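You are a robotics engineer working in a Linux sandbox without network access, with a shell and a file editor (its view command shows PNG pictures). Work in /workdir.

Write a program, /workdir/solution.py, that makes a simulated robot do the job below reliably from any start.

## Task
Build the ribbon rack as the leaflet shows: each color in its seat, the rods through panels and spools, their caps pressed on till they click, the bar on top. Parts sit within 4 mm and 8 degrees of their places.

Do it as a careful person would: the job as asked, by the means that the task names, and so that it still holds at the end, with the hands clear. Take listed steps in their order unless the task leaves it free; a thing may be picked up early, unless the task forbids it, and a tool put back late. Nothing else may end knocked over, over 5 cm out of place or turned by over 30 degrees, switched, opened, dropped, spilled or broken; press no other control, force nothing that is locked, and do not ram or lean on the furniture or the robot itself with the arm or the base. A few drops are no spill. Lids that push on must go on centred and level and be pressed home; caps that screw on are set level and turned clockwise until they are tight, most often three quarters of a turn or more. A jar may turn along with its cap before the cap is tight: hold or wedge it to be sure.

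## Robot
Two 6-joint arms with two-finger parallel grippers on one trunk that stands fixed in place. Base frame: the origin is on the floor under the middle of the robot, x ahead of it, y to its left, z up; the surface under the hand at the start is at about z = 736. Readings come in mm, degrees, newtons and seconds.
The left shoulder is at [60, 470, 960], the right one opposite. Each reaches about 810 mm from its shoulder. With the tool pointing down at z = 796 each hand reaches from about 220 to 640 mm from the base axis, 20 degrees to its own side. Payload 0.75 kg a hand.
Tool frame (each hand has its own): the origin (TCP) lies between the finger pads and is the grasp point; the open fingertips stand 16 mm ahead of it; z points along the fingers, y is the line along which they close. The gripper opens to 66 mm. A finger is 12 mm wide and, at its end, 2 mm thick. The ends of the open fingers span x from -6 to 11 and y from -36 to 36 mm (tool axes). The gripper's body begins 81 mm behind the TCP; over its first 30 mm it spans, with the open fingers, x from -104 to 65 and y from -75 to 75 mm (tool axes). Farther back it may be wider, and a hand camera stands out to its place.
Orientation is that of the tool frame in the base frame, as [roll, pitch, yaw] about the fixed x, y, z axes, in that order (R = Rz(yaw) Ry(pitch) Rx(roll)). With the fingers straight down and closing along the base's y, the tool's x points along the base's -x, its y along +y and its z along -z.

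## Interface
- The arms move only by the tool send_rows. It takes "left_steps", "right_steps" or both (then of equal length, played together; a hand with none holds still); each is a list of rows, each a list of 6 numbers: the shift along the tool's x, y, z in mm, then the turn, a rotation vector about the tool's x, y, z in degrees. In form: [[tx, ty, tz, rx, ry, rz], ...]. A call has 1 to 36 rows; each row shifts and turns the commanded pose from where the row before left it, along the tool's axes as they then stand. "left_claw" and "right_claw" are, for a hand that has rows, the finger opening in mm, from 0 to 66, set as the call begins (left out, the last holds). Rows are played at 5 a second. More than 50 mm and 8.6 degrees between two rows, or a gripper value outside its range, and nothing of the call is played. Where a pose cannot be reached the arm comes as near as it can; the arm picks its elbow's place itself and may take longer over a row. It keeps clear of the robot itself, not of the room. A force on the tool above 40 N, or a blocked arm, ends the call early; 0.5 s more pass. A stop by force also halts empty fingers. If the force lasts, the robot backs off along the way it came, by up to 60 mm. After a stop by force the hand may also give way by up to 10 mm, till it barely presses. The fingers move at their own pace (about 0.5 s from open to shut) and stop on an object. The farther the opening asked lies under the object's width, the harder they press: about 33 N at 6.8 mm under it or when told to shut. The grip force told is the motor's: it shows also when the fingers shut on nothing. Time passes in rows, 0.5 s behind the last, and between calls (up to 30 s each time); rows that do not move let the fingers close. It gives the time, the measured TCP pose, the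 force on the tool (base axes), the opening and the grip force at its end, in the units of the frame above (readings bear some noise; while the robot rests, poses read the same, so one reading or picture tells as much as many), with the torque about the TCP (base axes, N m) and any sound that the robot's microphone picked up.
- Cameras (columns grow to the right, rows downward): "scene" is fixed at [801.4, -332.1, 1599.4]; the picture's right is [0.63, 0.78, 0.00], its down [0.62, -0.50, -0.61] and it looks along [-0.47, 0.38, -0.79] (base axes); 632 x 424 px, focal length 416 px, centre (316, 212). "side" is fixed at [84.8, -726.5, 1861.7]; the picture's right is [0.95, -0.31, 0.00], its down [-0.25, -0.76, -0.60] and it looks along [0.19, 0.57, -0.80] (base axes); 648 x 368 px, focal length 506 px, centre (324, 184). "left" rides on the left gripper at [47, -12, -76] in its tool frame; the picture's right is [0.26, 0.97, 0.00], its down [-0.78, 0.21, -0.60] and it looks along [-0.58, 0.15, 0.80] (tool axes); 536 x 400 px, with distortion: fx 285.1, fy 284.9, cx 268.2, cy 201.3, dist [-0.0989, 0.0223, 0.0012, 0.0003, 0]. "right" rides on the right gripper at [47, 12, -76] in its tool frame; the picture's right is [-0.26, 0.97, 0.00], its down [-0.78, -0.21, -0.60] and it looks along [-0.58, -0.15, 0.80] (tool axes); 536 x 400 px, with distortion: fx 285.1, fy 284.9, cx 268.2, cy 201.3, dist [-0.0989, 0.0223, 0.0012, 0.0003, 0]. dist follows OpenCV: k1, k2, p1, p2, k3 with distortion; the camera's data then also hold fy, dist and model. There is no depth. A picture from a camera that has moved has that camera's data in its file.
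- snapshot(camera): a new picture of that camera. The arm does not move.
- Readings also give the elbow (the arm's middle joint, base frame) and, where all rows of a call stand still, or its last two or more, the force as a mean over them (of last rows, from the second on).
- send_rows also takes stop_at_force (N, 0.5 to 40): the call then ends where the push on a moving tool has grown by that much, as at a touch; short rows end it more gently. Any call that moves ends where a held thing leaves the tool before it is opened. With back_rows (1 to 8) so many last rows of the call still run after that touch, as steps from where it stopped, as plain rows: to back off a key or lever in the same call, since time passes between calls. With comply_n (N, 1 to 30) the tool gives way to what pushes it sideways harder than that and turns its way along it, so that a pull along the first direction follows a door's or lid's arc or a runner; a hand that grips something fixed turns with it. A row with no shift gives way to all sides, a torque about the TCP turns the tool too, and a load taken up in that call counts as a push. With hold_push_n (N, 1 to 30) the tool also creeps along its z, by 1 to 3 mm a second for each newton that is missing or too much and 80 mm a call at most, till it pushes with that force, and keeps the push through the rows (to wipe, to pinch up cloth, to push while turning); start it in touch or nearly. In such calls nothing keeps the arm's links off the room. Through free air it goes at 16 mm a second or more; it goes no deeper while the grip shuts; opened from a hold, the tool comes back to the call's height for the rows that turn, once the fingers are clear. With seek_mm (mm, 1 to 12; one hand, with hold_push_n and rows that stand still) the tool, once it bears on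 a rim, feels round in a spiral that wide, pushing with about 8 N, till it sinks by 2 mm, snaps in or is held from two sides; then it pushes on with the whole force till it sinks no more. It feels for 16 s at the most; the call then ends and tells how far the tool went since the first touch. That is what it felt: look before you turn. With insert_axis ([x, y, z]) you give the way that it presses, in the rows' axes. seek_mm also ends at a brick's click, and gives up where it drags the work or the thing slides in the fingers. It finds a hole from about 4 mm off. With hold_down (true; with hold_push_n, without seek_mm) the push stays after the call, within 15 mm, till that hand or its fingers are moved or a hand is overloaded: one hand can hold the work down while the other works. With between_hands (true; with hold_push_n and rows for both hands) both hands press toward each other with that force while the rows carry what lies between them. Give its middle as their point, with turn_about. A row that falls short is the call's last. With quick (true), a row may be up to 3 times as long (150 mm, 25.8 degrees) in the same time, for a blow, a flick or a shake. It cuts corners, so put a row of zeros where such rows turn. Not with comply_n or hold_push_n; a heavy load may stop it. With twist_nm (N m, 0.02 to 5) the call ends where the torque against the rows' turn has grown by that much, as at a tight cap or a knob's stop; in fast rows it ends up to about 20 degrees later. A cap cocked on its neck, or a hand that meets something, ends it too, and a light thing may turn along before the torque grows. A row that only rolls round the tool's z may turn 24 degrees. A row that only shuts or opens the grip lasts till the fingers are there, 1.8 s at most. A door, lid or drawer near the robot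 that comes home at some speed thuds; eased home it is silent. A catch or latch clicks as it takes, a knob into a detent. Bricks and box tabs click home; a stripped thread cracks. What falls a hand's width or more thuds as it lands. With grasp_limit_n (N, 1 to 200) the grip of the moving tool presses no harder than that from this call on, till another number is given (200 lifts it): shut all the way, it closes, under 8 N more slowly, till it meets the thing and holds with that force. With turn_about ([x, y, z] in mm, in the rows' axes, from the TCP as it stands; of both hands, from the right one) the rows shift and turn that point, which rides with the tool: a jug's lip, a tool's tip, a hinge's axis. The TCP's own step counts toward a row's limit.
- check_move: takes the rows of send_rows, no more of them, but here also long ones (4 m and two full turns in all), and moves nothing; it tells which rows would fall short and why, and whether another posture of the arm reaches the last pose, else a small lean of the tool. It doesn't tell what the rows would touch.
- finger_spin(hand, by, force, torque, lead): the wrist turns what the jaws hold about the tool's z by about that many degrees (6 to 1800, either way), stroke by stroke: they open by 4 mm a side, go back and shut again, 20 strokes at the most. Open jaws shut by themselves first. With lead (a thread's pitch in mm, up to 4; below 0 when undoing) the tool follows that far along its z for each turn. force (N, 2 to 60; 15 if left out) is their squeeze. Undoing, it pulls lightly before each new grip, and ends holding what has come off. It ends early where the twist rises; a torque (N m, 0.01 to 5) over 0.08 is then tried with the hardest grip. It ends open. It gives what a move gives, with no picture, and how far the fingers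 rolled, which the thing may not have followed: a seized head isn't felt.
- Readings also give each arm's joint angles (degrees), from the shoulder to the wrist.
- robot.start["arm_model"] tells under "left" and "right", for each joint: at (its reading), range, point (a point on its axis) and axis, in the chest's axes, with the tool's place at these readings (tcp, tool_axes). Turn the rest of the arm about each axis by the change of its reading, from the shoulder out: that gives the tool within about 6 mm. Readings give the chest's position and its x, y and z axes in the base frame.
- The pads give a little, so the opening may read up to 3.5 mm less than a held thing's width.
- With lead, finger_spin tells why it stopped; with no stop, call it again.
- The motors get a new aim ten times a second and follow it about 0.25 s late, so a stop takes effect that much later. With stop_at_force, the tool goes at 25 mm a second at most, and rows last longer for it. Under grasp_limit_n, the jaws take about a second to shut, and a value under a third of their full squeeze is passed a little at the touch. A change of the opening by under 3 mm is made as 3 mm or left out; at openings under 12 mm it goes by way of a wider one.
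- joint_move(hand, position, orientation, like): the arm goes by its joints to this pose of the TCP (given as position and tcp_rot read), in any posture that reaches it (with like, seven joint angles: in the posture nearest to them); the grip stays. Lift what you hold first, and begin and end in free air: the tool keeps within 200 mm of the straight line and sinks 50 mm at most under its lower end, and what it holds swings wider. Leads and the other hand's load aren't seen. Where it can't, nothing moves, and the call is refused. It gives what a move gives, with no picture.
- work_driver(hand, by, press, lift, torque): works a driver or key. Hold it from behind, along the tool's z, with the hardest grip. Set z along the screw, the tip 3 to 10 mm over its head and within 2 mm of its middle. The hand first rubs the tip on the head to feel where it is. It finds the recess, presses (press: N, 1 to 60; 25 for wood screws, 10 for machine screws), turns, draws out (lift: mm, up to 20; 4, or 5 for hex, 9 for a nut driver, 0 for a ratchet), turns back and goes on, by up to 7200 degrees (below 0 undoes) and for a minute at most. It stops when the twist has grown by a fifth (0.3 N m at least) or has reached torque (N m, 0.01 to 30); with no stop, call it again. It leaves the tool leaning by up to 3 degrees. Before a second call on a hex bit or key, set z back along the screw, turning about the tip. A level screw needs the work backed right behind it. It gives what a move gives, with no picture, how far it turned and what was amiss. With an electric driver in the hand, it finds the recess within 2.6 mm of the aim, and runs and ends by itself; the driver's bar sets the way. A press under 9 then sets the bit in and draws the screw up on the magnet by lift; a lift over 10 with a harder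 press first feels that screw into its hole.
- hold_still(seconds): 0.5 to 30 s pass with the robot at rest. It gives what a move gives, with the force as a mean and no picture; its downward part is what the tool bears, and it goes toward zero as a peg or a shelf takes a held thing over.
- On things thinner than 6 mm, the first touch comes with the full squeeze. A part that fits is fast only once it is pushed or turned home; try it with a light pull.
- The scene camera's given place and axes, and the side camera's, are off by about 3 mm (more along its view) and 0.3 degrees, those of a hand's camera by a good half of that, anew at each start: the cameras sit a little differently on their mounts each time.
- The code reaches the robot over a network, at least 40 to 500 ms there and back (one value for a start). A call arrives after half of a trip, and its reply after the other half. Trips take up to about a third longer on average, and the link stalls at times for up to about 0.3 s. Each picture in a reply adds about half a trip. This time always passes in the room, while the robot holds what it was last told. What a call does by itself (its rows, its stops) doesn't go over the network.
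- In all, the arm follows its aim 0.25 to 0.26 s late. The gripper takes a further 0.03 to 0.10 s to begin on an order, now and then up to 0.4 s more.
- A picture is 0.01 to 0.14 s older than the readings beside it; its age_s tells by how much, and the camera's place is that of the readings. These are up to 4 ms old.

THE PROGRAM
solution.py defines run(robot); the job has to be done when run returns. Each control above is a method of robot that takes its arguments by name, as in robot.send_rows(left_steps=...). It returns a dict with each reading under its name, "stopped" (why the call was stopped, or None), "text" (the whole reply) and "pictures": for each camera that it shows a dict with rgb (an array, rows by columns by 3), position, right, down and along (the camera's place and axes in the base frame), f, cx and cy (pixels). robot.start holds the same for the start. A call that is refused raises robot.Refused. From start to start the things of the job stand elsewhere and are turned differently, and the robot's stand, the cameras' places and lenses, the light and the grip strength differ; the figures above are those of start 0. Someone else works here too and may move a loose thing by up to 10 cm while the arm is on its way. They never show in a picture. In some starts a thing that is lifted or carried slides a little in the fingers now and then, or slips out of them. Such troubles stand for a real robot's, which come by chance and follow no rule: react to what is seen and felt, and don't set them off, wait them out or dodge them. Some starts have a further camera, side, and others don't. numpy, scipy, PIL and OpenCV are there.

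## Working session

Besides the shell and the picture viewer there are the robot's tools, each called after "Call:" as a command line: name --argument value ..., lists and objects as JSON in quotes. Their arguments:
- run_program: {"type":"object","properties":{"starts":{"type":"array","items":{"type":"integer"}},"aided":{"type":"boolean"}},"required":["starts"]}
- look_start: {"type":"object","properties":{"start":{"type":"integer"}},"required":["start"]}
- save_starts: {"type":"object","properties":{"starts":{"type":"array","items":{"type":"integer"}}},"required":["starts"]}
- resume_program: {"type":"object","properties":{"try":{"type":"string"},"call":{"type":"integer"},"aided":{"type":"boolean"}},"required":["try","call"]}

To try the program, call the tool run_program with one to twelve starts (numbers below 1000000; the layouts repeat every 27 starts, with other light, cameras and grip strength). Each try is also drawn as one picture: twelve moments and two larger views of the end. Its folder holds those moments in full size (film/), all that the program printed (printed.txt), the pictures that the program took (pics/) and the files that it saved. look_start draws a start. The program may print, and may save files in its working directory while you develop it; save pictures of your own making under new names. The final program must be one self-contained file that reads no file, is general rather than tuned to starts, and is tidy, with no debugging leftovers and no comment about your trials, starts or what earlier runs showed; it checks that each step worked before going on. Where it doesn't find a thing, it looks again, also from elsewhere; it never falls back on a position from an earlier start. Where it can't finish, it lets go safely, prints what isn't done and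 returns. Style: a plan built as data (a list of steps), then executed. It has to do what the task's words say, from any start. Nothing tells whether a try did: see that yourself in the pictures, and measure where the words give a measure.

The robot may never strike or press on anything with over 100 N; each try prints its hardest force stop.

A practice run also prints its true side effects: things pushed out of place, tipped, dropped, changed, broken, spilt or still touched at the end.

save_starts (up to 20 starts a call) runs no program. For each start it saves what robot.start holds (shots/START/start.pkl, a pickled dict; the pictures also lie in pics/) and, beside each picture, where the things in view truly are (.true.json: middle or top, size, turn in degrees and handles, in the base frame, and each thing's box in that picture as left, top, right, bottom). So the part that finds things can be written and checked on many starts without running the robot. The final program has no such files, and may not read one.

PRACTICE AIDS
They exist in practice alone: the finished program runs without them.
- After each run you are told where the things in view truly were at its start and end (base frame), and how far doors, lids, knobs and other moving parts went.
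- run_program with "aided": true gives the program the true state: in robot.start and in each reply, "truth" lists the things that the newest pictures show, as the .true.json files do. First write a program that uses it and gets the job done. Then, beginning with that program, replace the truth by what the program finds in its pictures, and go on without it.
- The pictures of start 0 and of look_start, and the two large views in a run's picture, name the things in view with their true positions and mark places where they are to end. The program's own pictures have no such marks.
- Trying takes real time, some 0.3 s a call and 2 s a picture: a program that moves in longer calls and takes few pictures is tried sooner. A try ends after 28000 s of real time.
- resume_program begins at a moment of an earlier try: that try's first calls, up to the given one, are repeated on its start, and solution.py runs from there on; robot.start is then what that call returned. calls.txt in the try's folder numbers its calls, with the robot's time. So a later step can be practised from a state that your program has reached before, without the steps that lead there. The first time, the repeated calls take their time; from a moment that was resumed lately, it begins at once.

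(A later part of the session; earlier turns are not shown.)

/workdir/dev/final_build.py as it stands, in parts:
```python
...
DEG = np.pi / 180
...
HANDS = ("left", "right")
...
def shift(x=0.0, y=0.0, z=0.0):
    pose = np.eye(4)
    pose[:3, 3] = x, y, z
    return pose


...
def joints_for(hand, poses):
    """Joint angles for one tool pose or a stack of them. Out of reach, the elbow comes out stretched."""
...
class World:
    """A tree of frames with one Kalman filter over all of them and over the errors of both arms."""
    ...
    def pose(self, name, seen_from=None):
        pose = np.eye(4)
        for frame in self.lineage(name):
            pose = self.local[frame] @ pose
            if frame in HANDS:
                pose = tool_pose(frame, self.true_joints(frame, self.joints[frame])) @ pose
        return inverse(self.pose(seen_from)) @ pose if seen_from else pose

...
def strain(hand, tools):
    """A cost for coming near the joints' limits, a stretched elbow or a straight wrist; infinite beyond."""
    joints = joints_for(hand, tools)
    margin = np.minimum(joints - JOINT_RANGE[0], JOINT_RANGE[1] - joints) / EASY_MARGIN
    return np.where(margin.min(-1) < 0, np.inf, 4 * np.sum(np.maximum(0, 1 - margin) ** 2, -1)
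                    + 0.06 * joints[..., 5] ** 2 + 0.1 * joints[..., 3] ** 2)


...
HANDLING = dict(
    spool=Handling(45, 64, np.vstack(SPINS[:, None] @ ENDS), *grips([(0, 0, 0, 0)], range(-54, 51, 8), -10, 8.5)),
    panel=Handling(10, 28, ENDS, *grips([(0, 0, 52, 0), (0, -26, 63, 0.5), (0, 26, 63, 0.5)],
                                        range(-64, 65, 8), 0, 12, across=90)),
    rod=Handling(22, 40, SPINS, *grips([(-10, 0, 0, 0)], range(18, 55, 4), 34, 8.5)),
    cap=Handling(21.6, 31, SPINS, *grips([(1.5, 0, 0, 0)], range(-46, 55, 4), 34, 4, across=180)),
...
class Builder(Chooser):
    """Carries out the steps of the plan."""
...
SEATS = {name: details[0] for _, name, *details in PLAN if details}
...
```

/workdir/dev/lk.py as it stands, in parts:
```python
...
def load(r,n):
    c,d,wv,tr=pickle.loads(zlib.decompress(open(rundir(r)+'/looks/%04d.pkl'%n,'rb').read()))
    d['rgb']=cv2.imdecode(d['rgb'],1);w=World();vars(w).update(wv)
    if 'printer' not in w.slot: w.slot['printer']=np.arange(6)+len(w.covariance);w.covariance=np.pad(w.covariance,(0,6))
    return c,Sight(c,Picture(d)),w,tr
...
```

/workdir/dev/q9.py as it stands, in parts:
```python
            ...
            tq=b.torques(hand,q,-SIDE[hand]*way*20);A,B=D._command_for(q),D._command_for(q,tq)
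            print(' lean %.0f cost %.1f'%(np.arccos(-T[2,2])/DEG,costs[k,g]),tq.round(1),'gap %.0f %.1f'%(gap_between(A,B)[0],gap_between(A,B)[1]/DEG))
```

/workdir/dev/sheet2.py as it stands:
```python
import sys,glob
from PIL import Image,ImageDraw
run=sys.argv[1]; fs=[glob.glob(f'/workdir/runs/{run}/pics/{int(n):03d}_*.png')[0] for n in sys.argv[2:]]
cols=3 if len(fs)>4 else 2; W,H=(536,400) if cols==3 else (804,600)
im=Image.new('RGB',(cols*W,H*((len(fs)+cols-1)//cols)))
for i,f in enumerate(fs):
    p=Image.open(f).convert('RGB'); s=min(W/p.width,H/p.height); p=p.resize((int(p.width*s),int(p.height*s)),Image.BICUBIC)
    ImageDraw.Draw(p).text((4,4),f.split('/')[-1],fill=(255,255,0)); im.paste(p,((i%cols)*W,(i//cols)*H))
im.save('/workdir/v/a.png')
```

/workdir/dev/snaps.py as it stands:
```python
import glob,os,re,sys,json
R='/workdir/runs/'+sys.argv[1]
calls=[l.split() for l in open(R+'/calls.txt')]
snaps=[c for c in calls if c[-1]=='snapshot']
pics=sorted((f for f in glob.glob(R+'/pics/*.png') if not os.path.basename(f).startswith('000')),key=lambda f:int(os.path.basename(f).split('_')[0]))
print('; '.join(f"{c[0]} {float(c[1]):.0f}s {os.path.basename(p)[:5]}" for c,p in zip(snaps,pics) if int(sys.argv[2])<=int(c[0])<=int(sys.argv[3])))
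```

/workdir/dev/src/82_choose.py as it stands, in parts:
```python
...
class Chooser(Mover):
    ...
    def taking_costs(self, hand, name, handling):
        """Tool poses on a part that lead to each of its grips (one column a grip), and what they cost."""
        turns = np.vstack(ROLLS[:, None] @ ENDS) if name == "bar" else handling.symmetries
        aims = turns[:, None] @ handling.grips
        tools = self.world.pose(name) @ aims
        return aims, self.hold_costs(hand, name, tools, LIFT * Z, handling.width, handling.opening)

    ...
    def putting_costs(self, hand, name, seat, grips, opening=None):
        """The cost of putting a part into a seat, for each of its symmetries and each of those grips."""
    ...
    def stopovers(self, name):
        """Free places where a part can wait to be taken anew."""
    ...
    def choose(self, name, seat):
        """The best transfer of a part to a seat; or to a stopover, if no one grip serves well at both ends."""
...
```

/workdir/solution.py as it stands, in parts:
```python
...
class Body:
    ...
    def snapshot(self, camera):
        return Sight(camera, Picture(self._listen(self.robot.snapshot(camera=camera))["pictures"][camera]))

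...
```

```bash
cd /workdir && grep -h -A4 "REPLY stopped" runs/0[3-6]*/log.txt | grep -v "pursue\|squeeze" | cut -c1-190 | head -50; python dev/snaps.py 064_start155 470 568; cat > dev/probe.py <<'E'
import pickle
def run(robot):
    s = robot.start
    print([(k, s[k]) for k in ('left_position', 'left_ft_force', 'left_joint angles')])
    out = {c: robot.snapshot(camera=c) for c in ('left', 'right', 'scene')}
    try: out['side'] = robot.snapshot(camera='side')
    except Exception: pass
    pickle.dump((s, out), open('probe.pkl', 'wb'))
E
cp dev/probe.py solution.py
```

```text
[322] REPLY stopped in row 6 (left hand): the held thing left the tool; the commanded pose is now the measured one {} ['stopped in row 6 (left hand): the held thing left the tool; the comman
[322] TROUBLE a move was cut short: stopped in row 6 (left hand): the held thing left the tool; the commanded pose is now the measured one
[324]   mv l [415.2  94.5 983.9] dq [ 0.61 -2.87 -6.61  0.12  9.49 -0.25] short [ 0.17 -0.4   0.2  -0.26 -0.29  0.25] F [0.4, 0.4, -3.9] w 11.20
[327]   mv r [ 301.4 -439.1 1119.1] dq [ -0.04   1.06 -12.39   0.    11.33  -0.  ] short [-0.31 -0.53  0.26  0.23  0.2  -0.3 ] F [-3.8, -0.9, -5.9] w 65.60
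[330]   mv l [ 279.4  199.5 1063.8] dq [ -3.96 -27.72  27.66  15.87  11.57  23.5 ] short [-0.14  0.35  0.34  0.07 -0.19 -0.2 ] F [5.2, -4.9, 2.3] w 65.60
--
[450] REPLY stopped in row 5 (right hand): the arm was blocked (hand on something outside); the commanded pose is now the measured one {'heard': 'snap'} ['heard: snap', 'stops so far: 1', 's
[450] TROUBLE a move was cut short: stopped in row 5 (right hand): the arm was blocked (hand on something outside); the commanded pose is now the measured one
[452]   mv l [484.3 217.  842.1] dq [-4.06 -7.64  2.78 -3.83  5.64  1.87] short [ 0.02 -0.2  -0.24 -0.22  0.21 -0.13] F [7.3, -2.2, -4.4] w 31.50
[453] choice 1.19 right base [92.6 36.  41.4] lean 26.38
[455]   mv l [487.9 221.3 845.3] dq [-0.41 -0.41  0.15 -0.33 -0.05 -0.62] short [ 0.11 -0.17  0.44 -0.15 -0.08  0.38] F [1.1, -0.2, 2.7] w 66.00
--
[488] REPLY stopped in row 12 (right hand): the held thing left the tool; the commanded pose is now the measured one {} ['stops so far: 1', 'stopped in row 12 (right hand): the held thing le
[488] TROUBLE a move was cut short: stopped in row 12 (right hand): the held thing left the tool; the commanded pose is now the measured one
[490]   mv l [ 479.8  331.8 1040.8] dq [-4.59 -2.25 -6.35 -0.98  9.64  1.28] short [-0.23 -0.71 -0.96 -0.15  0.36  0.38] F [0.2, -0.7, -4.1] w 66.00
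[493]   mv r [330.1  66.7 875.9] dq [  1.22 -10.11   8.35  -0.22   1.99   0.9 ] short [ 0.38  0.03 -0.57 -0.03  0.17  0.1 ] F [5.0, 8.9, -2.6] w 11.00
[495]   mv l [ 279.2  201.3 1057.1] dq [ 41.34 -11.97   6.41 -24.02  10.84 146.94] short [ 0.33  0.16 -0.78 -0.47  0.39  0.64] F [5.6, -5.4, 2.1] w 66.00
--
[507] REPLY stopped in row 6 (right hand): the arm was blocked (hand on something outside); the commanded pose is now the measured one {} ['stops so far: 1', 'stopped in row 6 (right hand): 
[509]   mv l [497.8 235.4 843.6] dq [-4.16 -5.36 -0.61 -3.04  6.76  1.57] short [-0.14 -0.06 -0.32 -0.04  0.21 -0.23] F [-0.8, -0.4, -4.3] w 11.00
[511] seated first rod [-1.4  -0.74  0.26] 0.82 (0.94 0.48) (0.85 1.00)
--
[532] REPLY stopped in row 6 (right hand): the arm was blocked (hand on something outside); the commanded pose is now the measured one {} ['stops so far: 2', 'stopped in row 6 (right hand): 
[533] REPLY None {'heard': 'snap'} ['heard: snap', 'stops so far: 2']
[534]   mv l [499.5 235.3 842.9] dq [-4.23 -5.37 -0.47 -3.11  6.67  1.57] short [-0.13  0.07 -0.25 -0.12  0.06 -0.03] F [-0.7, 0.0, -2.6] w 11.00
--
[558] REPLY stopped in row 6 (right hand): the arm was blocked (hand on something outside); the commanded pose is now the measured one {} ['stops so far: 3', 'stopped in row 6 (right hand): 
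[560]   mv l [486.3 232.3 846.6] dq [-3.82 -7.55  2.17 -3.66  6.01  1.95] short [-0.08 -0.06 -0.33  0.15  0.25  0.05] F [7.3, -2.5, -3.9] w 11.00
[562] seated first rod [ 1.36  0.04 -0.18] 0.15 (1.00 0.47) (0.84 1.00)
--
[585] REPLY stopped in row 6 (right hand): the arm was blocked (hand on something outside); the commanded pose is now the measured one {} ['stops so far: 4', 'stopped in row 6 (right hand): 
[587]   mv l [484.1 236.1 843.3] dq [-4.4  -7.6   2.75 -4.38  5.66  2.21] short [-0.03  0.16 -0.19  0.22  0.11 -0.29] F [7.1, -2.5, -3.7] w 11.00
[589] seated first rod [ 0.16  0.17 -0.02] 0.13 (0.97 0.49) (0.80 1.00)
--
[611] REPLY stopped in row 6 (right hand): the arm was blocked (hand on something outside); the commanded pose is now the measured one {} ['stops so far: 5', 'stopped in row 6 (right hand): 
[613]   mv l [497.4 233.4 843.6] dq [-4.26 -5.45 -0.37 -3.17  6.65  1.6 ] short [-0.17  0.09 -0.16  0.13  0.18 -0.2 ] F [-0.9, -0.3, -3.2] w 11.00
[615] seated first rod [-0.1  -0.16  0.04] 0.13 (0.98 0.46) (0.85 1.00)
--
[636] REPLY stopped in row 6 (right hand): the arm was blocked (hand on something outside); the commanded pose is now the measured one {} ['stops so far: 6', 'stopped in row 6 (right hand): 
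[638]   mv l [483.6 235.6 843.1] dq [-4.43 -7.57  2.71 -4.41  5.68  2.23] short [-0.08 -0.09  0.06  0.26  0.01 -0.37] F [6.8, -3.0, -4.1] w 11.00
[640] seated first rod [-0.02  0.02 -0.02] 0.05 (0.96 0.49) (0.79 1.00)
--
[470] REPLY stopped in row 6 (right hand): the arm was blocked (hand on something outside); the commanded pose is now the measured one {} ['stops so far: 1', 'stopped in row 6 (right hand): 
[471]   mv l [483.4 212.9 794.2] dq [-1.34 -0.81  1.64  0.37  0.2  -1.81] short [ 0.03 -0.27 -0.11 -0.05 -0.2  -0.11] F [7.0, -3.0, -3.0] w 0.00
[473]   mv l [480.6 246.9 841.2] dq [-4.23 -7.53  2.2  -4.33  5.99  2.34] short [-0.1  -0.13 -0.21  0.08 -0.01 -0.46] F [5.8, -2.1, -4.1] w 11.00
[475]   mv r [520.3 -26.8 791.5] dq [-1.1  -1.24  2.51  1.49 -0.61 -2.48] short [-0.32 -0.41  0.17  0.89 -0.15 -1.18] F [9.7, 8.0, -4.3] w 0.00
[477]   mv r [506.4 -57.  836.8] dq [ -2.05 -10.5   10.11   0.84   1.27  -2.24] short [-0.33 -0.35  0.07  0.43 -0.   -0.54] F [7.9, 6.7, -2.8] w 11.00
--
[454] REPLY stopped in row 6 (right hand): the arm was blocked; the commanded pose is now the measured one {'heard': 'snap'} ['heard: snap', 'stops so far: 1', 'stopped in row 6 (right hand)
[456]   mv r [531.5 -52.9 841.6] dq [ -1.37 -11.53  12.55   1.68  -0.45  -2.72] short [ 0.02 -0.4   0.25  0.18 -0.47 -0.22] F [9.8, 7.0, -2.9] w 31.90
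472 933s 519_r; 473 934s 520_l; 479 944s 526_r; 480 945s 527_l; 487 962s 534_r; 488 963s 535_l; 495 980s 543_r; 496 981s 544_l; 503 999s 551_r; 504 1000s 552_l; 511 1017s 559_r; 512 1018s 560_l; 519 1035s 568_r; 520 1036s 569_l; 527 1053s 576_r; 528 1054s 577_l; 535 1071s 584_r; 536 1072s 585_l; 546 1094s 596_l; 548 1097s 598_l; 551 1101s 601_l; 553 1107s 603_r; 554 1108s 604_l; 560 1119s 610_r; 561 1120s 611_l; 565 1128s 615_l; 566 1128s 616_r
```

Call:
resume_program --try "064_start156" --call 676 --aided true

```text
start 156: the program ran to its end; ended at 1204 s after 4 calls; force stops 0; side effects: rack rail is still touched; picture: runs/067_start156/film.png
truly, at the start (base frame, mm): oak rack base middle [509.0, 64.0, 757.0], turned -81.0 degrees; red ribbon spool middle [293.0, 72.0, 770.0], turned -171.0 degrees; orange ribbon spool middle [413.0, -178.0, 770.0], turned -173.0 degrees; yellow ribbon spool middle [277.0, 175.0, 770.0], turned -171.0 degrees; green ribbon spool middle [400.0, -75.0, 770.0], turned -173.0 degrees; blue ribbon spool middle [426.0, -281.0, 770.0], turned -173.0 degrees; purple ribbon spool middle [301.0, 20.0, 770.0], turned -171.0 degrees; pink ribbon spool middle [419.0, -229.0, 770.0], turned -173.0 degrees; teal ribbon spool middle [269.0, 226.0, 770.0], turned -171.0 degrees; brown ribbon spool middle [406.0, -126.0, 770.0], turned -173.0 degrees; black ribbon spool middle [285.0, 123.0, 770.0], turned -171.0 degrees; white end panel middle [538.0, -108.0, 794.0], turned -60.0 degrees; white end panel middle [564.0, -151.0, 794.0], turned -60.0 degrees; wooden rod middle [501.0, 366.0, 761.0], turned -175.0 degrees; wooden rod middle [553.0, 370.0, 761.0], turned -175.0 degrees; oak tie bar middle [386.0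, 274.0, 750.0], turned -117.0 degrees
truly, at the end (base frame, mm): oak rack base middle [513.0, 60.0, 757.0], turned -81.0 degrees; red ribbon spool middle [470.0, 106.0, 782.0], turned -171.0 degrees; orange ribbon spool middle [474.0, 80.0, 782.0], turned -171.0 degrees; yellow ribbon spool middle [478.0, 54.0, 782.0], turned -171.0 degrees; green ribbon spool middle [481.0, 28.0, 782.0], turned -171.0 degrees; blue ribbon spool middle [485.0, 3.0, 782.0], turned 9.0 degrees; purple ribbon spool middle [541.0, 117.0, 782.0], turned -171.0 degrees; pink ribbon spool middle [545.0, 92.0, 782.0], turned -171.0 degrees; teal ribbon spool middle [548.0, 66.0, 782.0], turned 9.0 degrees; brown ribbon spool middle [553.0, 40.0, 782.0], turned 9.0 degrees; black ribbon spool middle [556.0, 14.0, 782.0], turned 9.0 degrees; white end panel middle [502.0, 136.0, 794.0], turned -81.0 degrees; white end panel middle [525.0, -13.0, 794.0], turned 99.0 degrees; wooden rod middle [477.0, 59.0, 782.0], turned -171.0 degrees; wooden rod middle [548.0, 71.0, 782.0], turned 9.0 degrees; oak tie bar middle [513.0, 64.0, 833.0], turned -81.0 degrees
[('left_position', [510.3, 86.7, 848.7]), ('left_ft_force', [11.7, -9.8, -1.4]), ('left_joint angles', [36.1, 50.2, 0.0, 52.3, 13.7, 69.7, -49.0])]
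```

```bash
cd /workdir/dev && cp solution_063.py ../solution.py
```

```text
(no output)
```

```bash
cd /workdir && python dev/sheet2.py 064_start155 526 527 534 543 584 610 && cp dev/probe.py solution.py
```

```text
(no output)
```

View /workdir/v/a.png

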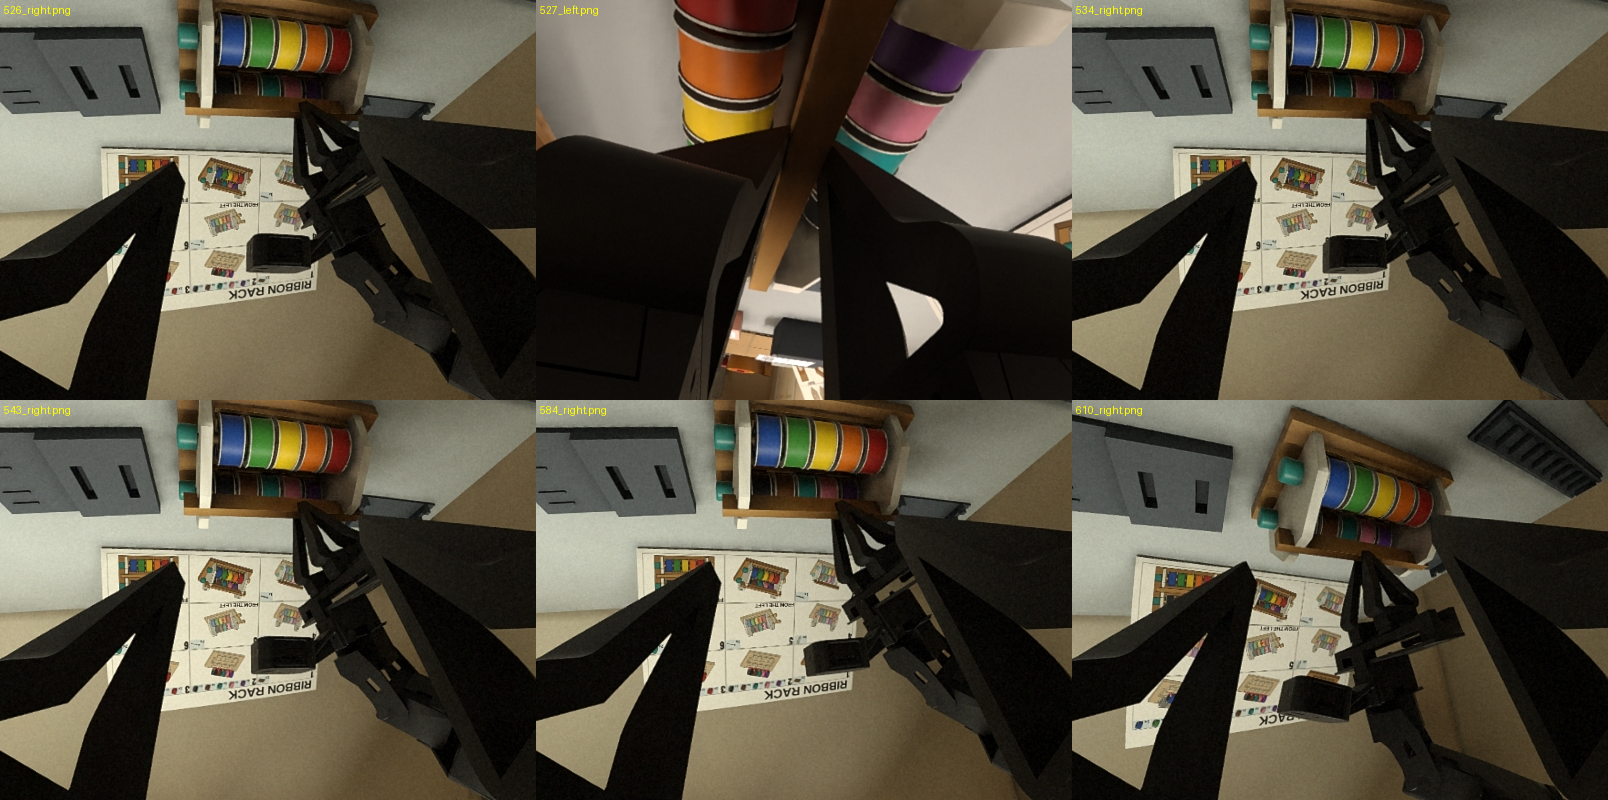

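Call:
resume_program --try "064_start155" --call 502 --aided true

```text
start 155: the program ran to its end; ended at 1000 s after 4 calls; force stops 0; side effects: rack rail is still touched; picture: runs/068_start155/film.png
truly, at the start (base frame, mm): oak rack base middle [418.0, 130.0, 752.0], turned -88.0 degrees; red ribbon spool middle [275.0, 268.0, 765.0], turned -177.0 degrees; orange ribbon spool middle [306.0, -150.0, 765.0], turned -173.0 degrees; yellow ribbon spool middle [268.0, 372.0, 765.0], turned -177.0 degrees; green ribbon spool middle [293.0, -46.0, 765.0], turned -173.0 degrees; blue ribbon spool middle [319.0, -253.0, 765.0], turned -173.0 degrees; purple ribbon spool middle [278.0, 216.0, 765.0], turned -177.0 degrees; pink ribbon spool middle [313.0, -201.0, 765.0], turned -173.0 degrees; teal ribbon spool middle [265.0, 424.0, 765.0], turned -177.0 degrees; brown ribbon spool middle [300.0, -98.0, 765.0], turned -173.0 degrees; black ribbon spool middle [272.0, 320.0, 765.0], turned -177.0 degrees; white end panel middle [477.0, -26.0, 788.0], turned -83.0 degrees; white end panel middle [483.0, -76.0, 788.0], turned -83.0 degrees; wooden rod middle [490.0, 366.0, 756.0], turned -179.0 degrees; wooden rod middle [542.0, 367.0, 756.0], turned -179.0 degrees; oak tie bar middle [601.0, 74.0, 745.0], turned -84.0 degrees
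truly, at the end (base frame, mm): oak rack base middle [420.0, 128.0, 752.0], turned -87.0 degrees; red ribbon spool middle [381.0, 179.0, 777.0], turned -177.0 degrees; orange ribbon spool middle [382.0, 152.0, 777.0], turned -177.0 degrees; yellow ribbon spool middle [383.0, 125.0, 777.0], turned 3.0 degrees; green ribbon spool middle [385.0, 99.0, 777.0], turned -176.0 degrees; blue ribbon spool middle [387.0, 73.0, 777.0], turned 3.0 degrees; purple ribbon spool middle [453.0, 182.0, 777.0], turned -177.0 degrees; pink ribbon spool middle [454.0, 156.0, 777.0], turned 3.0 degrees; teal ribbon spool middle [455.0, 129.0, 777.0], turned 3.0 degrees; brown ribbon spool middle [456.0, 104.0, 777.0], turned -177.0 degrees; black ribbon spool middle [459.0, 78.0, 777.0], turned 3.0 degrees; white end panel middle [416.0, 202.0, 788.0], turned -87.0 degrees; white end panel middle [424.0, 51.0, 788.0], turned -87.0 degrees; wooden rod middle [384.0, 129.0, 777.0], turned -177.0 degrees; oak tie bar middle [420.0, 126.0, 825.0], turned -87.0 degrees; teal rod cap middle [460.0, 38.0, 776.0], turned 3.0 degrees
[('left_position', [418.5, 150.0, 838.6]), ('left_ft_force', [6.2, -3.6, 0.1]), ('left_joint angles', [34.8, 28.0, 0.0, 96.7, 23.6, 46.7, -68.1])]
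```

```bash
cd /workdir/dev && cp solution_063.py ../solution.py
```

```text
(no output)
```

```bash
cd /workdir/dev && export OMP_NUM_THREADS=1 OPENBLAS_NUM_THREADS=1 && cat lib.py | head -20; cat t_barcost2.py; grep -n "def grid" -A8 src/*.py; grep -n "def spots_under" -B6 -A8 src/*.py; ls ../runs/*/ck17.pkl | wc -l; for f in ../runs/0[3-6]*/log.txt; do awk -v f=$f '/STEP 17/{p=1} p&&/choice/{printf "%s %s %s %s; ", substr(f,9,12),$3,$4,$5}' $f; done
```

```text
import glob,sys,time,re
for f in sorted(glob.glob('/workdir/dev/src/*.py')): exec(compile(open(f).read(),f,'exec'))
from util import *
np.set_printoptions(precision=2,suppress=True,linewidth=200)
def T_of(p,rpy):
    T=shift(*p);T[:3,:3]=Rotation.from_euler('xyz',rpy,degrees=True).as_matrix();return T
def kit_poses(T):
    g=lambda n:[t for t in T if n in t['name']]
    c=lambda t:np.array(t['centre'],float)
    b=g('base')[0];zt=b['centre'][2]-16
    mk=lambda xy,a:shift(xy[0],xy[1],0)@turn(Z,a)
    ang=lambda v:np.arctan2(v[1],v[0])
    out=dict(base=mk(c(b),b['yaw']*DEG))
    if g('bar'): out['bar']=mk(c(g('bar')[0]),g('bar')[0]['yaw']*DEG)
    for n,cs in (('first tray','teal yellow black red purple'),('second tray','green brown orange pink blue')):
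        I=[i for i,k in enumerate(cs.split()) if g(k+' ribbon')]
        if len(I)>=2:
            C=np.array([c(g(cs.split()[i]+' ribbon')[0]) for i in I]);f=np.polyfit(np.array(I)-2,C,1);out[n]=mk(f[1],ang(f[0]))
    if len(g('panel'))==2:
        ps=g('panel');a=ps[0]['yaw']*DEG;out['stand']=mk((c(ps[0])+c(ps[1]))/2,a)@shift(-25)
from lib import *
import pickle,os
def note(*a): pass
for r in sys.argv[1:]:
    r='/workdir/runs/'+r
    first,n,w,d,rest=pickle.load(open(r+'/ck17.pkl','rb'))
    b=Builder.__new__(Builder);vars(b).update(rest);b.world=World();vars(b.world).update(w)
    b.setbacks=0
    try:
        t0=time.time();t=b.choose('bar',SEATS['bar'])
    except Exception as e: print(r,repr(e));continue
    L=open(r+'/log.txt').read();L=L[L.index('STEP 17'):]
    ch=re.search(r'choice.*',L).group(0)
    print(os.path.basename(r),'%.2f'%t.cost,t.hand,t.seat.holder,t.seat.pose[:2,3],t.grip[0,3].round(),'|',' '.join(ch.split()[1:4]),'caught',L.count('CAUGHT bar'),'%.1fs'%(time.time()-t0),flush=True)
src/60_sight.py:14:def grid(low, high, step):
src/60_sight.py-15-    return np.stack(np.meshgrid(np.arange(low[0], high[0], step), np.arange(low[1], high[1], step)), -1)
src/60_sight.py-16-
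src/60_sight.py-17-
src/60_sight.py-18-TABLE_SPOTS = np.insert(grid(*WORK_AREA, 10).reshape(-1, 2), 2, 0, axis=1)
src/60_sight.py-19-SPOT_TREE = KDTree(TABLE_SPOTS)
src/60_sight.py-20-
src/60_sight.py-21-
src/60_sight.py-22-def spots_under(name, pose):
src/60_sight.py-16-
src/60_sight.py-17-
src/60_sight.py-18-TABLE_SPOTS = np.insert(grid(*WORK_AREA, 10).reshape(-1, 2), 2, 0, axis=1)
src/60_sight.py-19-SPOT_TREE = KDTree(TABLE_SPOTS)
src/60_sight.py-20-
src/60_sight.py-21-
src/60_sight.py:22:def spots_under(name, pose):
src/60_sight.py-23-    """Which of TABLE_SPOTS lie under a thing in that pose on the table, or next to it."""
src/60_sight.py-24-    sides = ConvexHull(apply(pose, SHAPES[name].corners)[:, :2]).equations
src/60_sight.py-25-    return np.all(TABLE_SPOTS[:, :2] @ sides[:, :2].T + sides[:, 2] < 10, 1)
src/60_sight.py-26-
src/60_sight.py-27-
src/60_sight.py-28-def fair_shares(stuffs):
src/60_sight.py-29-    """Weights for samples that give small patches of a colour a say."""
src/60_sight.py-30-    weights = np.bincount(stuffs)[stuffs] ** -0.5
91
031_start29/ 5.04 right base; 031_start39/ 2.26 right base; 031_start40/ 1.35 left base; 031_start41/ 0.36 left base; 031_start44/ 1.13 left base; 031_start45/ 6.11 right base; 031_start45/ inf right base; 031_start45/ inf right base; 031_start45/ inf right base; 031_start45/ inf right base; 031_start45/ inf right base; 031_start45/ inf right base; 031_start45/ inf right base; 031_start46/ 6.63 right table; 031_start46/ 1.11 left base; 031_start47/ 2.77 right base; 031_start48/ 0.75 left base; 031_start49/ 1.18 left base; 031_start84/ 0.21 left base; 032_start45/ 6.11 right base; 033_start35/ 7.18 right table; 033_start35/ 0.12 left base; 034_start51/ 0.37 left base; 034_start52/ 2.14 right base; 034_start53/ 10.99 left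 table; 034_start53/ 0.92 right base; 034_start55/ 0.74 left base; 034_start56/ 6.78 right base; 034_start57/ 0.27 left base; 034_start58/ 1.31 left base; 034_start59/ 0.97 left base; 034_start60/ 0.18 left base; 034_start61/ 0.57 left base; 034_start62/ 7.15 right table; 034_start62/ 0.12 left base; 035_start63/ 5.44 left base; 041_start51/ 0.37 left base; 041_start51/ 0.51 left base; 042_start55/ 0.65 left base; 042_start55/ 2.22 right base; 042_start55/ 3.41 right base; 042_start55/ 6.28 right base; 043_start57/ 0.27 left base; 043_start57/ 7.34 right table; 043_start57/ 0.43 left base; 044_start52/ 2.14 right base; 045_start52/ 2.14 right base; 045_start52/ 0.51 left base; 046_start56/ 4.05 right base; 047_start64/ 6.31 left base; 047_start65/ 1.77 left base; 047_start66/ 2.25 right base; 047_start67/ 1.13 left base; 047_start68/ 0.36 left base; 047_start69/ 0.72 left base; 047_start70/ 0.77 left base; 047_start71/ 1.13 left base; 047_start72/ 6.01 right base; 047_start73/ 4.10 right base; 047_start73/ 22.76 right table; 047_start73/ 9.06 right table; 047_start73/ 9.01 right table; 047_start73/ 1.56 left base; 047_start73/ 0.45 left base; 047_start73/ 0.54 left base; 047_start73/ 1.58 left base; 047_start74/ 2.59 right base; 047_start74/ 0.23 right base; 047_start75/ 0.75 left base; 048_start73/ 4.10 right base; 048_start73/ 1.46 left base; 048_start73/ 1.17 left base; 048_start73/ 0.83 left base; 048_start73/ 0.57 left base; 048_start73/ 10.40 left table; 048_start73/ 1.34 left base; 054_start131 0.15 right base; 058_start136 0.63 left base; 065_start153 6.36 right base; 065_start155 1.24 left base; 065_start156 0.76 left base; 065_start162 0.21 right base; 
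```

```bash
cd /workdir/dev && export OMP_NUM_THREADS=1 OPENBLAS_NUM_THREADS=1 && cat > t_bar3.py <<'E'
from lib import *
import pickle,os
def note(*a): pass
for r in sys.argv[1:]:
    r='/workdir/runs/'+r
    first,n,w,d,rest=pickle.load(open(r+'/ck17.pkl','rb'))
    b=Builder.__new__(Builder);vars(b).update(rest);b.world=World();vars(b.world).update(w)
    b.setbacks=0;H=HANDLING['bar'];S=SEATS['bar']
    try:
        t0=time.time();t=b.choose('bar',S);t1=time.time()-t0
        fin={h:float(np.min(b.putting_costs(h,'bar',S,H.grips)+H.grip_costs).round(1)) for h in HANDS}
        tk={h:float(np.min(b.taking_costs(h,'bar',H)[1]+H.grip_costs).round(1)) for h in HANDS}
        tool=b.world.pose(t.seat.holder)@t.goal@t.grip
        print(os.path.basename(r),'%.2f'%t.cost,t.hand,t.seat.holder,'x',t.grip[0,3].round(),'lean %.0f'%(np.arccos(-t.grip[2,2])/DEG),'elbow',[round(joints_for(t.hand,shift(z=z)@tool)[2]/DEG) for z in (0,62)],'strain %.1f'%strain(t.hand,tool),'fin',fin,'take',tk,'stops',len(b.stopovers('bar')),'%.1fs'%t1,flush=True)
    except Exception as e: print(r,repr(e)[:100])
E
python t_bar3.py 065_start153 047_start72 034_start56 035_start63 047_start64 047_start73 034_start62 034_start53 033_start35 031_start46 031_start29 047_start74 047_start66 > o.txt 2>&1; cat o.txt; sed -n '/def meeting/,/def imagined/p' src/82_choose.py; grep -l "meeting" ../runs/*/log.txt
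```

```text
065_start153 6.36 right base x -50.0 lean 32 elbow [35, 25] strain 2.9 fin {'left': 0.1, 'right': 5.2} take {'left': inf, 'right': 1.4} stops 0 0.3s
047_start72 6.01 right base x 34.0 lean 40 elbow [39, 32] strain 2.2 fin {'left': 0.1, 'right': 4.7} take {'left': inf, 'right': 1.4} stops 0 0.3s
034_start56 6.78 right base x -52.0 lean 40 elbow [57, 54] strain 0.2 fin {'left': 0.1, 'right': 1.6} take {'left': 8.2, 'right': 3.3} stops 6 0.9s
035_start63 5.44 left base x -48.0 lean 24 elbow [91, 87] strain 0.1 fin {'left': 0.1, 'right': 5.9} take {'left': 5.1, 'right': 7.6} stops 7 1.0s
047_start64 6.31 left base x -50.0 lean 32 elbow [90, 86] strain 0.1 fin {'left': 0.1, 'right': 0.8} take {'left': 3.8, 'right': inf} stops 3 0.5s
047_start73 3.87 right table x 3.0 lean 0 elbow [69, 67] strain 0.0 fin {'left': 0.8, 'right': 3.1} take {'left': 5.7, 'right': 0.1} stops 7 1.4s
034_start62 4.15 right table x -22.0 lean 8 elbow [80, 79] strain 0.0 fin {'left': 0.1, 'right': inf} take {'left': 21.8, 'right': 1.5} stops 6 0.9s
034_start53 7.99 left table x -84.0 lean 32 elbow [82, 82] strain 0.3 fin {'left': 0.7, 'right': 0.7} take {'left': 3.9, 'right': inf} stops 7 0.9s
033_start35 4.18 right table x -22.0 lean 8 elbow [80, 79] strain 0.0 fin {'left': 0.1, 'right': inf} take {'left': 25.3, 'right': 1.5} stops 5 0.8s
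031_start46 3.63 right table x 3.0 lean 0 elbow [102, 100] strain 0.0 fin {'left': 0.7, 'right': 5.6} take {'left': 5.7, 'right': 0.1} stops 7 1.3s
031_start29 5.04 right base x 55.0 lean 32 elbow [59, 55] strain 0.2 fin {'left': 1.1, 'right': 1.1} take {'left': inf, 'right': 2.4} stops 16 1.5s
047_start74 2.59 right base x -46.0 lean 16 elbow [60, 54] strain 0.1 fin {'left': 0.1, 'right': 0.5} take {'left': 5.4, 'right': 2.4} stops 4 0.2s
047_start66 2.25 right base x -46.0 lean 16 elbow [60, 54] strain 0.1 fin {'left': 0.5, 'right': 0.5} take {'left': inf, 'right': 1.9} stops 12 0.1s
    def meeting(self, giver, name):
        """The tool's pose in which a hand holds a part out, and the pose on the part in which the other takes it."""
        handling, grip = HANDLING[kind_of(name)], self.world.pose(giver, name)
        aims = (handling.symmetries[:, None] @ handling.grips).reshape(-1, 4, 4)
        room = clearance(aims, hand_balls(WIDE_OPEN), [(HAND_BULK, grip)], -np.inf)
        angles = np.array(list(itertools.product(range(0, 360, 30), (30, 45, 60), range(0, 360, 45)))) * DEG
        offers = np.array([self.world.pose("table") @ shift(*MEETING_POINT) @ turn(Z, yaw) @ turn(Y, np.pi - lean)
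                           @ turn(Z, roll) for yaw, lean, roll in angles])[:, None]
        costs = np.tile(handling.grip_costs, len(handling.symmetries)) + ((40 - room) / 15) ** 2
        for hand, tools in ((giver, offers), (other(giver), offers @ inverse(grip) @ aims)):
            from_own_side = tools[..., :3, 2] @ unit(SIDE[hand] * Y - Z)
            costs = costs + strain(hand, tools) + strain(hand, tools @ shift(z=-HOVER)) - 6 * from_own_side
        offer, aim = np.unravel_index(costs.argmin(), costs.shape)
        note("meeting", costs.min() + 12, room[aim], angles[offer] / DEG, aims[aim][:3, 2], aims[aim][:3, 3])
        return offers[offer, 0], aims[aim]

    def imagined(self):
../runs/040_start43/log.txt
../runs/041_start51/log.txt
../runs/042_start55/log.txt
../runs/043_start57/log.txt
../runs/045_start52/log.txt
```

```bash
cd /workdir/dev && export OMP_NUM_THREADS=1 OPENBLAS_NUM_THREADS=1 && grep -ln "lose_track(self.world" src/*.py; sed -n '/def best_hold/,/def putting_costs/p' src/82_choose.py; sed -n '/def raise_if_fallen/,/def tool_at/p' src/85_build.py; sed -n '/distance, drift = distance_seen/,/does not go in/p' src/85_build.py; cat sub.py; grep -n "def bar_shift" -A12 src/*.py
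```

```text
src/75_body.py
    def best_hold(self, hands, name, handling):
        """Which of the hands takes hold of a part the most easily, and the tool's pose on the part."""
        aims, costs = map(np.array, zip(*(self.taking_costs(hand, name, handling) for hand in hands)))
        best = np.unravel_index(np.argmin(costs + handling.grip_costs), costs.shape)
        note("hold", costs[best], best)
        if np.isinf(costs[best]):
            raise Trouble(f"the {name} is out of reach")
        return hands[best[0]], aims[best]

    def putting_costs(self, hand, name, seat, grips, opening=None):
    def raise_if_fallen(self, name, seat):
        """A part that has fallen over is lifted as it lies, and passed to the other hand for its usual grip."""
        world = self.world
        if world.parent[name] not in HANDS and has_fallen(name, world.pose(name)[2, :3]):
            hand, aim = self.best_hold(HANDS, name, FALLEN_HANDLING[kind_of(name)])
            self.take(name, seat, Transfer(0, hand, aim, aim, seat, seat.pose))
        giver = world.parent[name]
        if giver in HANDS and has_fallen(name, -world.pose(giver, name)[:3, 2]):
            tool, aim = self.meeting(giver, name)
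            self.travel(giver, tool)
            self.look(giver)
            self.grasp(other(giver), name, aim)
            world.put(name, other(giver), inverse(aim), play(1.5, 2.5))
            self.open_and_leave(giver)
            self.park(giver)
            self.look(other(giver))

    def pick(self, name, seat):
        """Sees to it that a hand holds the part. Tells where it is to go."""
        self.raise_if_fallen(name, seat)
        transfer = self.choose_of_twins(name, seat)
        note("choice", transfer.cost, transfer.hand, transfer.seat.holder, transfer.seat.pose[:3, 3], "lean", np.arccos(np.clip(-transfer.grip[2, 2], -1, 1)) / DEG)
        if np.isinf(transfer.cost):
            raise Trouble(f"the {name} is out of reach")
        if self.world.parent[name] not in HANDS:
            self.take(name, seat, transfer)
        return transfer

    def tool_at(self, name, transfer, distance, nudged=np.eye(4)):
            distance, drift = distance_seen(), np.zeros(3)
            for attempt in range(8):
                nudged = nudge(name, seat, attempt, distance, drift)
                if distance > seat.entry - min(12, seat.entry / 3):
                    self.approach(hand, tool_at(seat.entry + 8), way)
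                    distance = distance_seen()
                    self.align(hand, tool_at(seat.entry + 2.5, nudged), way, world.local[name] @ unturned, *fitting[:2])
                for stage in [stage for stage in seat.stages if stage < min(distance, seat.entry)]:
                    self.slide(hand, tool_at(stage, nudged), SLOW if stage < 20 else 2 * SLOW, touching=True)
                    if name == "bar" and seat.holder == "base" and stage < 0:
                        self.rub_in(name, transfer, PANEL_ROCKING + 4 if attempt else 2)
                    world.jostle(seat.holder, 1.5)
                    world.loosen(name, free_play(name, play(0.4, 0.3 if kind_of(name) == "rod" else 0.8)))
                    distance = distance_seen()
                    note(" stage", stage, self.offset(name, seat), step_between(seat.pose, world.pose(name, seat.holder) @ inverse(transfer.goal) @ seat.pose)[3:] / DEG)
                    if distance > stage + (12 if seat.holder == "table" else 3.5):
                        break
                    nudged = np.eye(4) if kind_of(name) == "rod" else nudged
                else:
                    return
                miss = apply(world.pose(name, seat.holder) @ unturned - seat.pose, fitting.points).mean(0)
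                drift = 0.8 * drift + 0.5 * np.clip(miss - miss @ seat.way * seat.way, -1.5, 1.5)
                note("CAUGHT", name, distance, miss, drift)
                self.slide(hand, tool_at(self.offset(name, seat) @ seat.way + 8), touching=True)
            raise Trouble(f"the {name} does not go in")
def sub(p,*prs):
    s=open('/workdir/dev/src/'+p).read()
    for a,b in prs:
        assert a in s,(p,a);s=s.replace(a,b)
    open('/workdir/dev/src/'+p,'w').write(s)
def between(p,a,b,new):
    s=open('/workdir/dev/src/'+p).read();i=s.index(a);j=s.index(b,i) if b else len(s)
    open('/workdir/dev/src/'+p,'w').write(s[:i]+new+s[j:])
src/60_sight.py:178:    def bar_shift(self, world):
src/60_sight.py-179-        """How many more mm of the bar's top would look like wood, were the bar shifted along its length."""
src/60_sight.py-180-        names, scene = self._scene(world)
src/60_sight.py-181-        along = np.arange(-BAR_END - 25, BAR_END + 26)
src/60_sight.py-182-        points = apply(world.pose("bar", self.frame), np.outer(along, X) + 17 * Z)
src/60_sight.py-183-        pixels, owner = self.picture.project(points), cast(scene, unit(points))[1]
src/60_sight.py-184-        in_sight = self.picture.shows(pixels) & (owner == np.where(np.abs(along) < BAR_END, names.index("bar"), -1))
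src/60_sight.py-185-        column, row = np.clip(pixels + 0.5, 0, self.picture.size - 1).astype(int).T
src/60_sight.py-186-        warmth = np.log((self.picture.rgb[row, column] + 1) / self._light(world)[row, column]) @ TONES[1]
src/60_sight.py-187-        wooden = np.convolve(in_sight * np.sign(warmth - 0.2), np.abs(along) < BAR_END, "same")
src/60_sight.py-188-        return wooden.max() - wooden[len(along) // 2]
src/60_sight.py-189-
src/60_sight.py-190-    def bareness(self, world):
```

```bash
cd /workdir; cmp solution.py dev/solution_063.py && echo same; wc -l solution.py dev/src/*; cat dev/mk.sh dev/final.sh
```

```text
same
  2100 solution.py
    99 dev/src/00_head.py
    75 dev/src/10_solids.py
   133 dev/src/20_kit.py
   182 dev/src/30_picture.py
    55 dev/src/40_kin.py
   176 dev/src/50_world.py
   273 dev/src/60_sight.py
    84 dev/src/70_drive.py
   112 dev/src/72_reach.py
    90 dev/src/75_body.py
   247 dev/src/80_moves.py
   186 dev/src/82_choose.py
   365 dev/src/85_build.py
    45 dev/src/90_plan.py
  4222 total
#!/bin/bash
# mk.sh LAST [RESUME] [SKIP]
cd /workdir/dev; (cat src/*.py wrap.py; echo "LAST=${1:-99}; RESUME='${2:+/workdir/runs/$2}'; SKIP=[${3}]; DROPS={${4}}; GO_ON=bool(DROPS); ATTEMPTS=4 if GO_ON else ATTEMPTS") > ../solution.py; python -m py_compile ../solution.py
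[ -n "$2" ] && python -c "import pickle;print('call',pickle.load(open('/workdir/runs/$2','rb'))[1])"; true
#!/bin/bash
cd /workdir/dev; python - <<'P'
import glob,re
s=''.join(open(f).read() for f in sorted(glob.glob('src/*.py')))
s=s.replace('''                for hand in HANDS:
                    note("squeeze"''','''                    note("squeeze"''').replace("        before = world.local[name]\n","")
s=re.sub(r'(?m)^ *note\(.*\n','',s)
open('/workdir/dev/final_build.py','w').write(s.rstrip('\n')+'\n')
P
python -m py_compile final_build.py; awk 'length>120{print FILENAME": "FNR": "length": "$0}' final_build.py; grep -n "note(" final_build.py; python -m pyflakes final_build.py 2>&1 | head; wc final_build.py
[ "$1" = go ] && cp final_build.py ../solution.py; true
```

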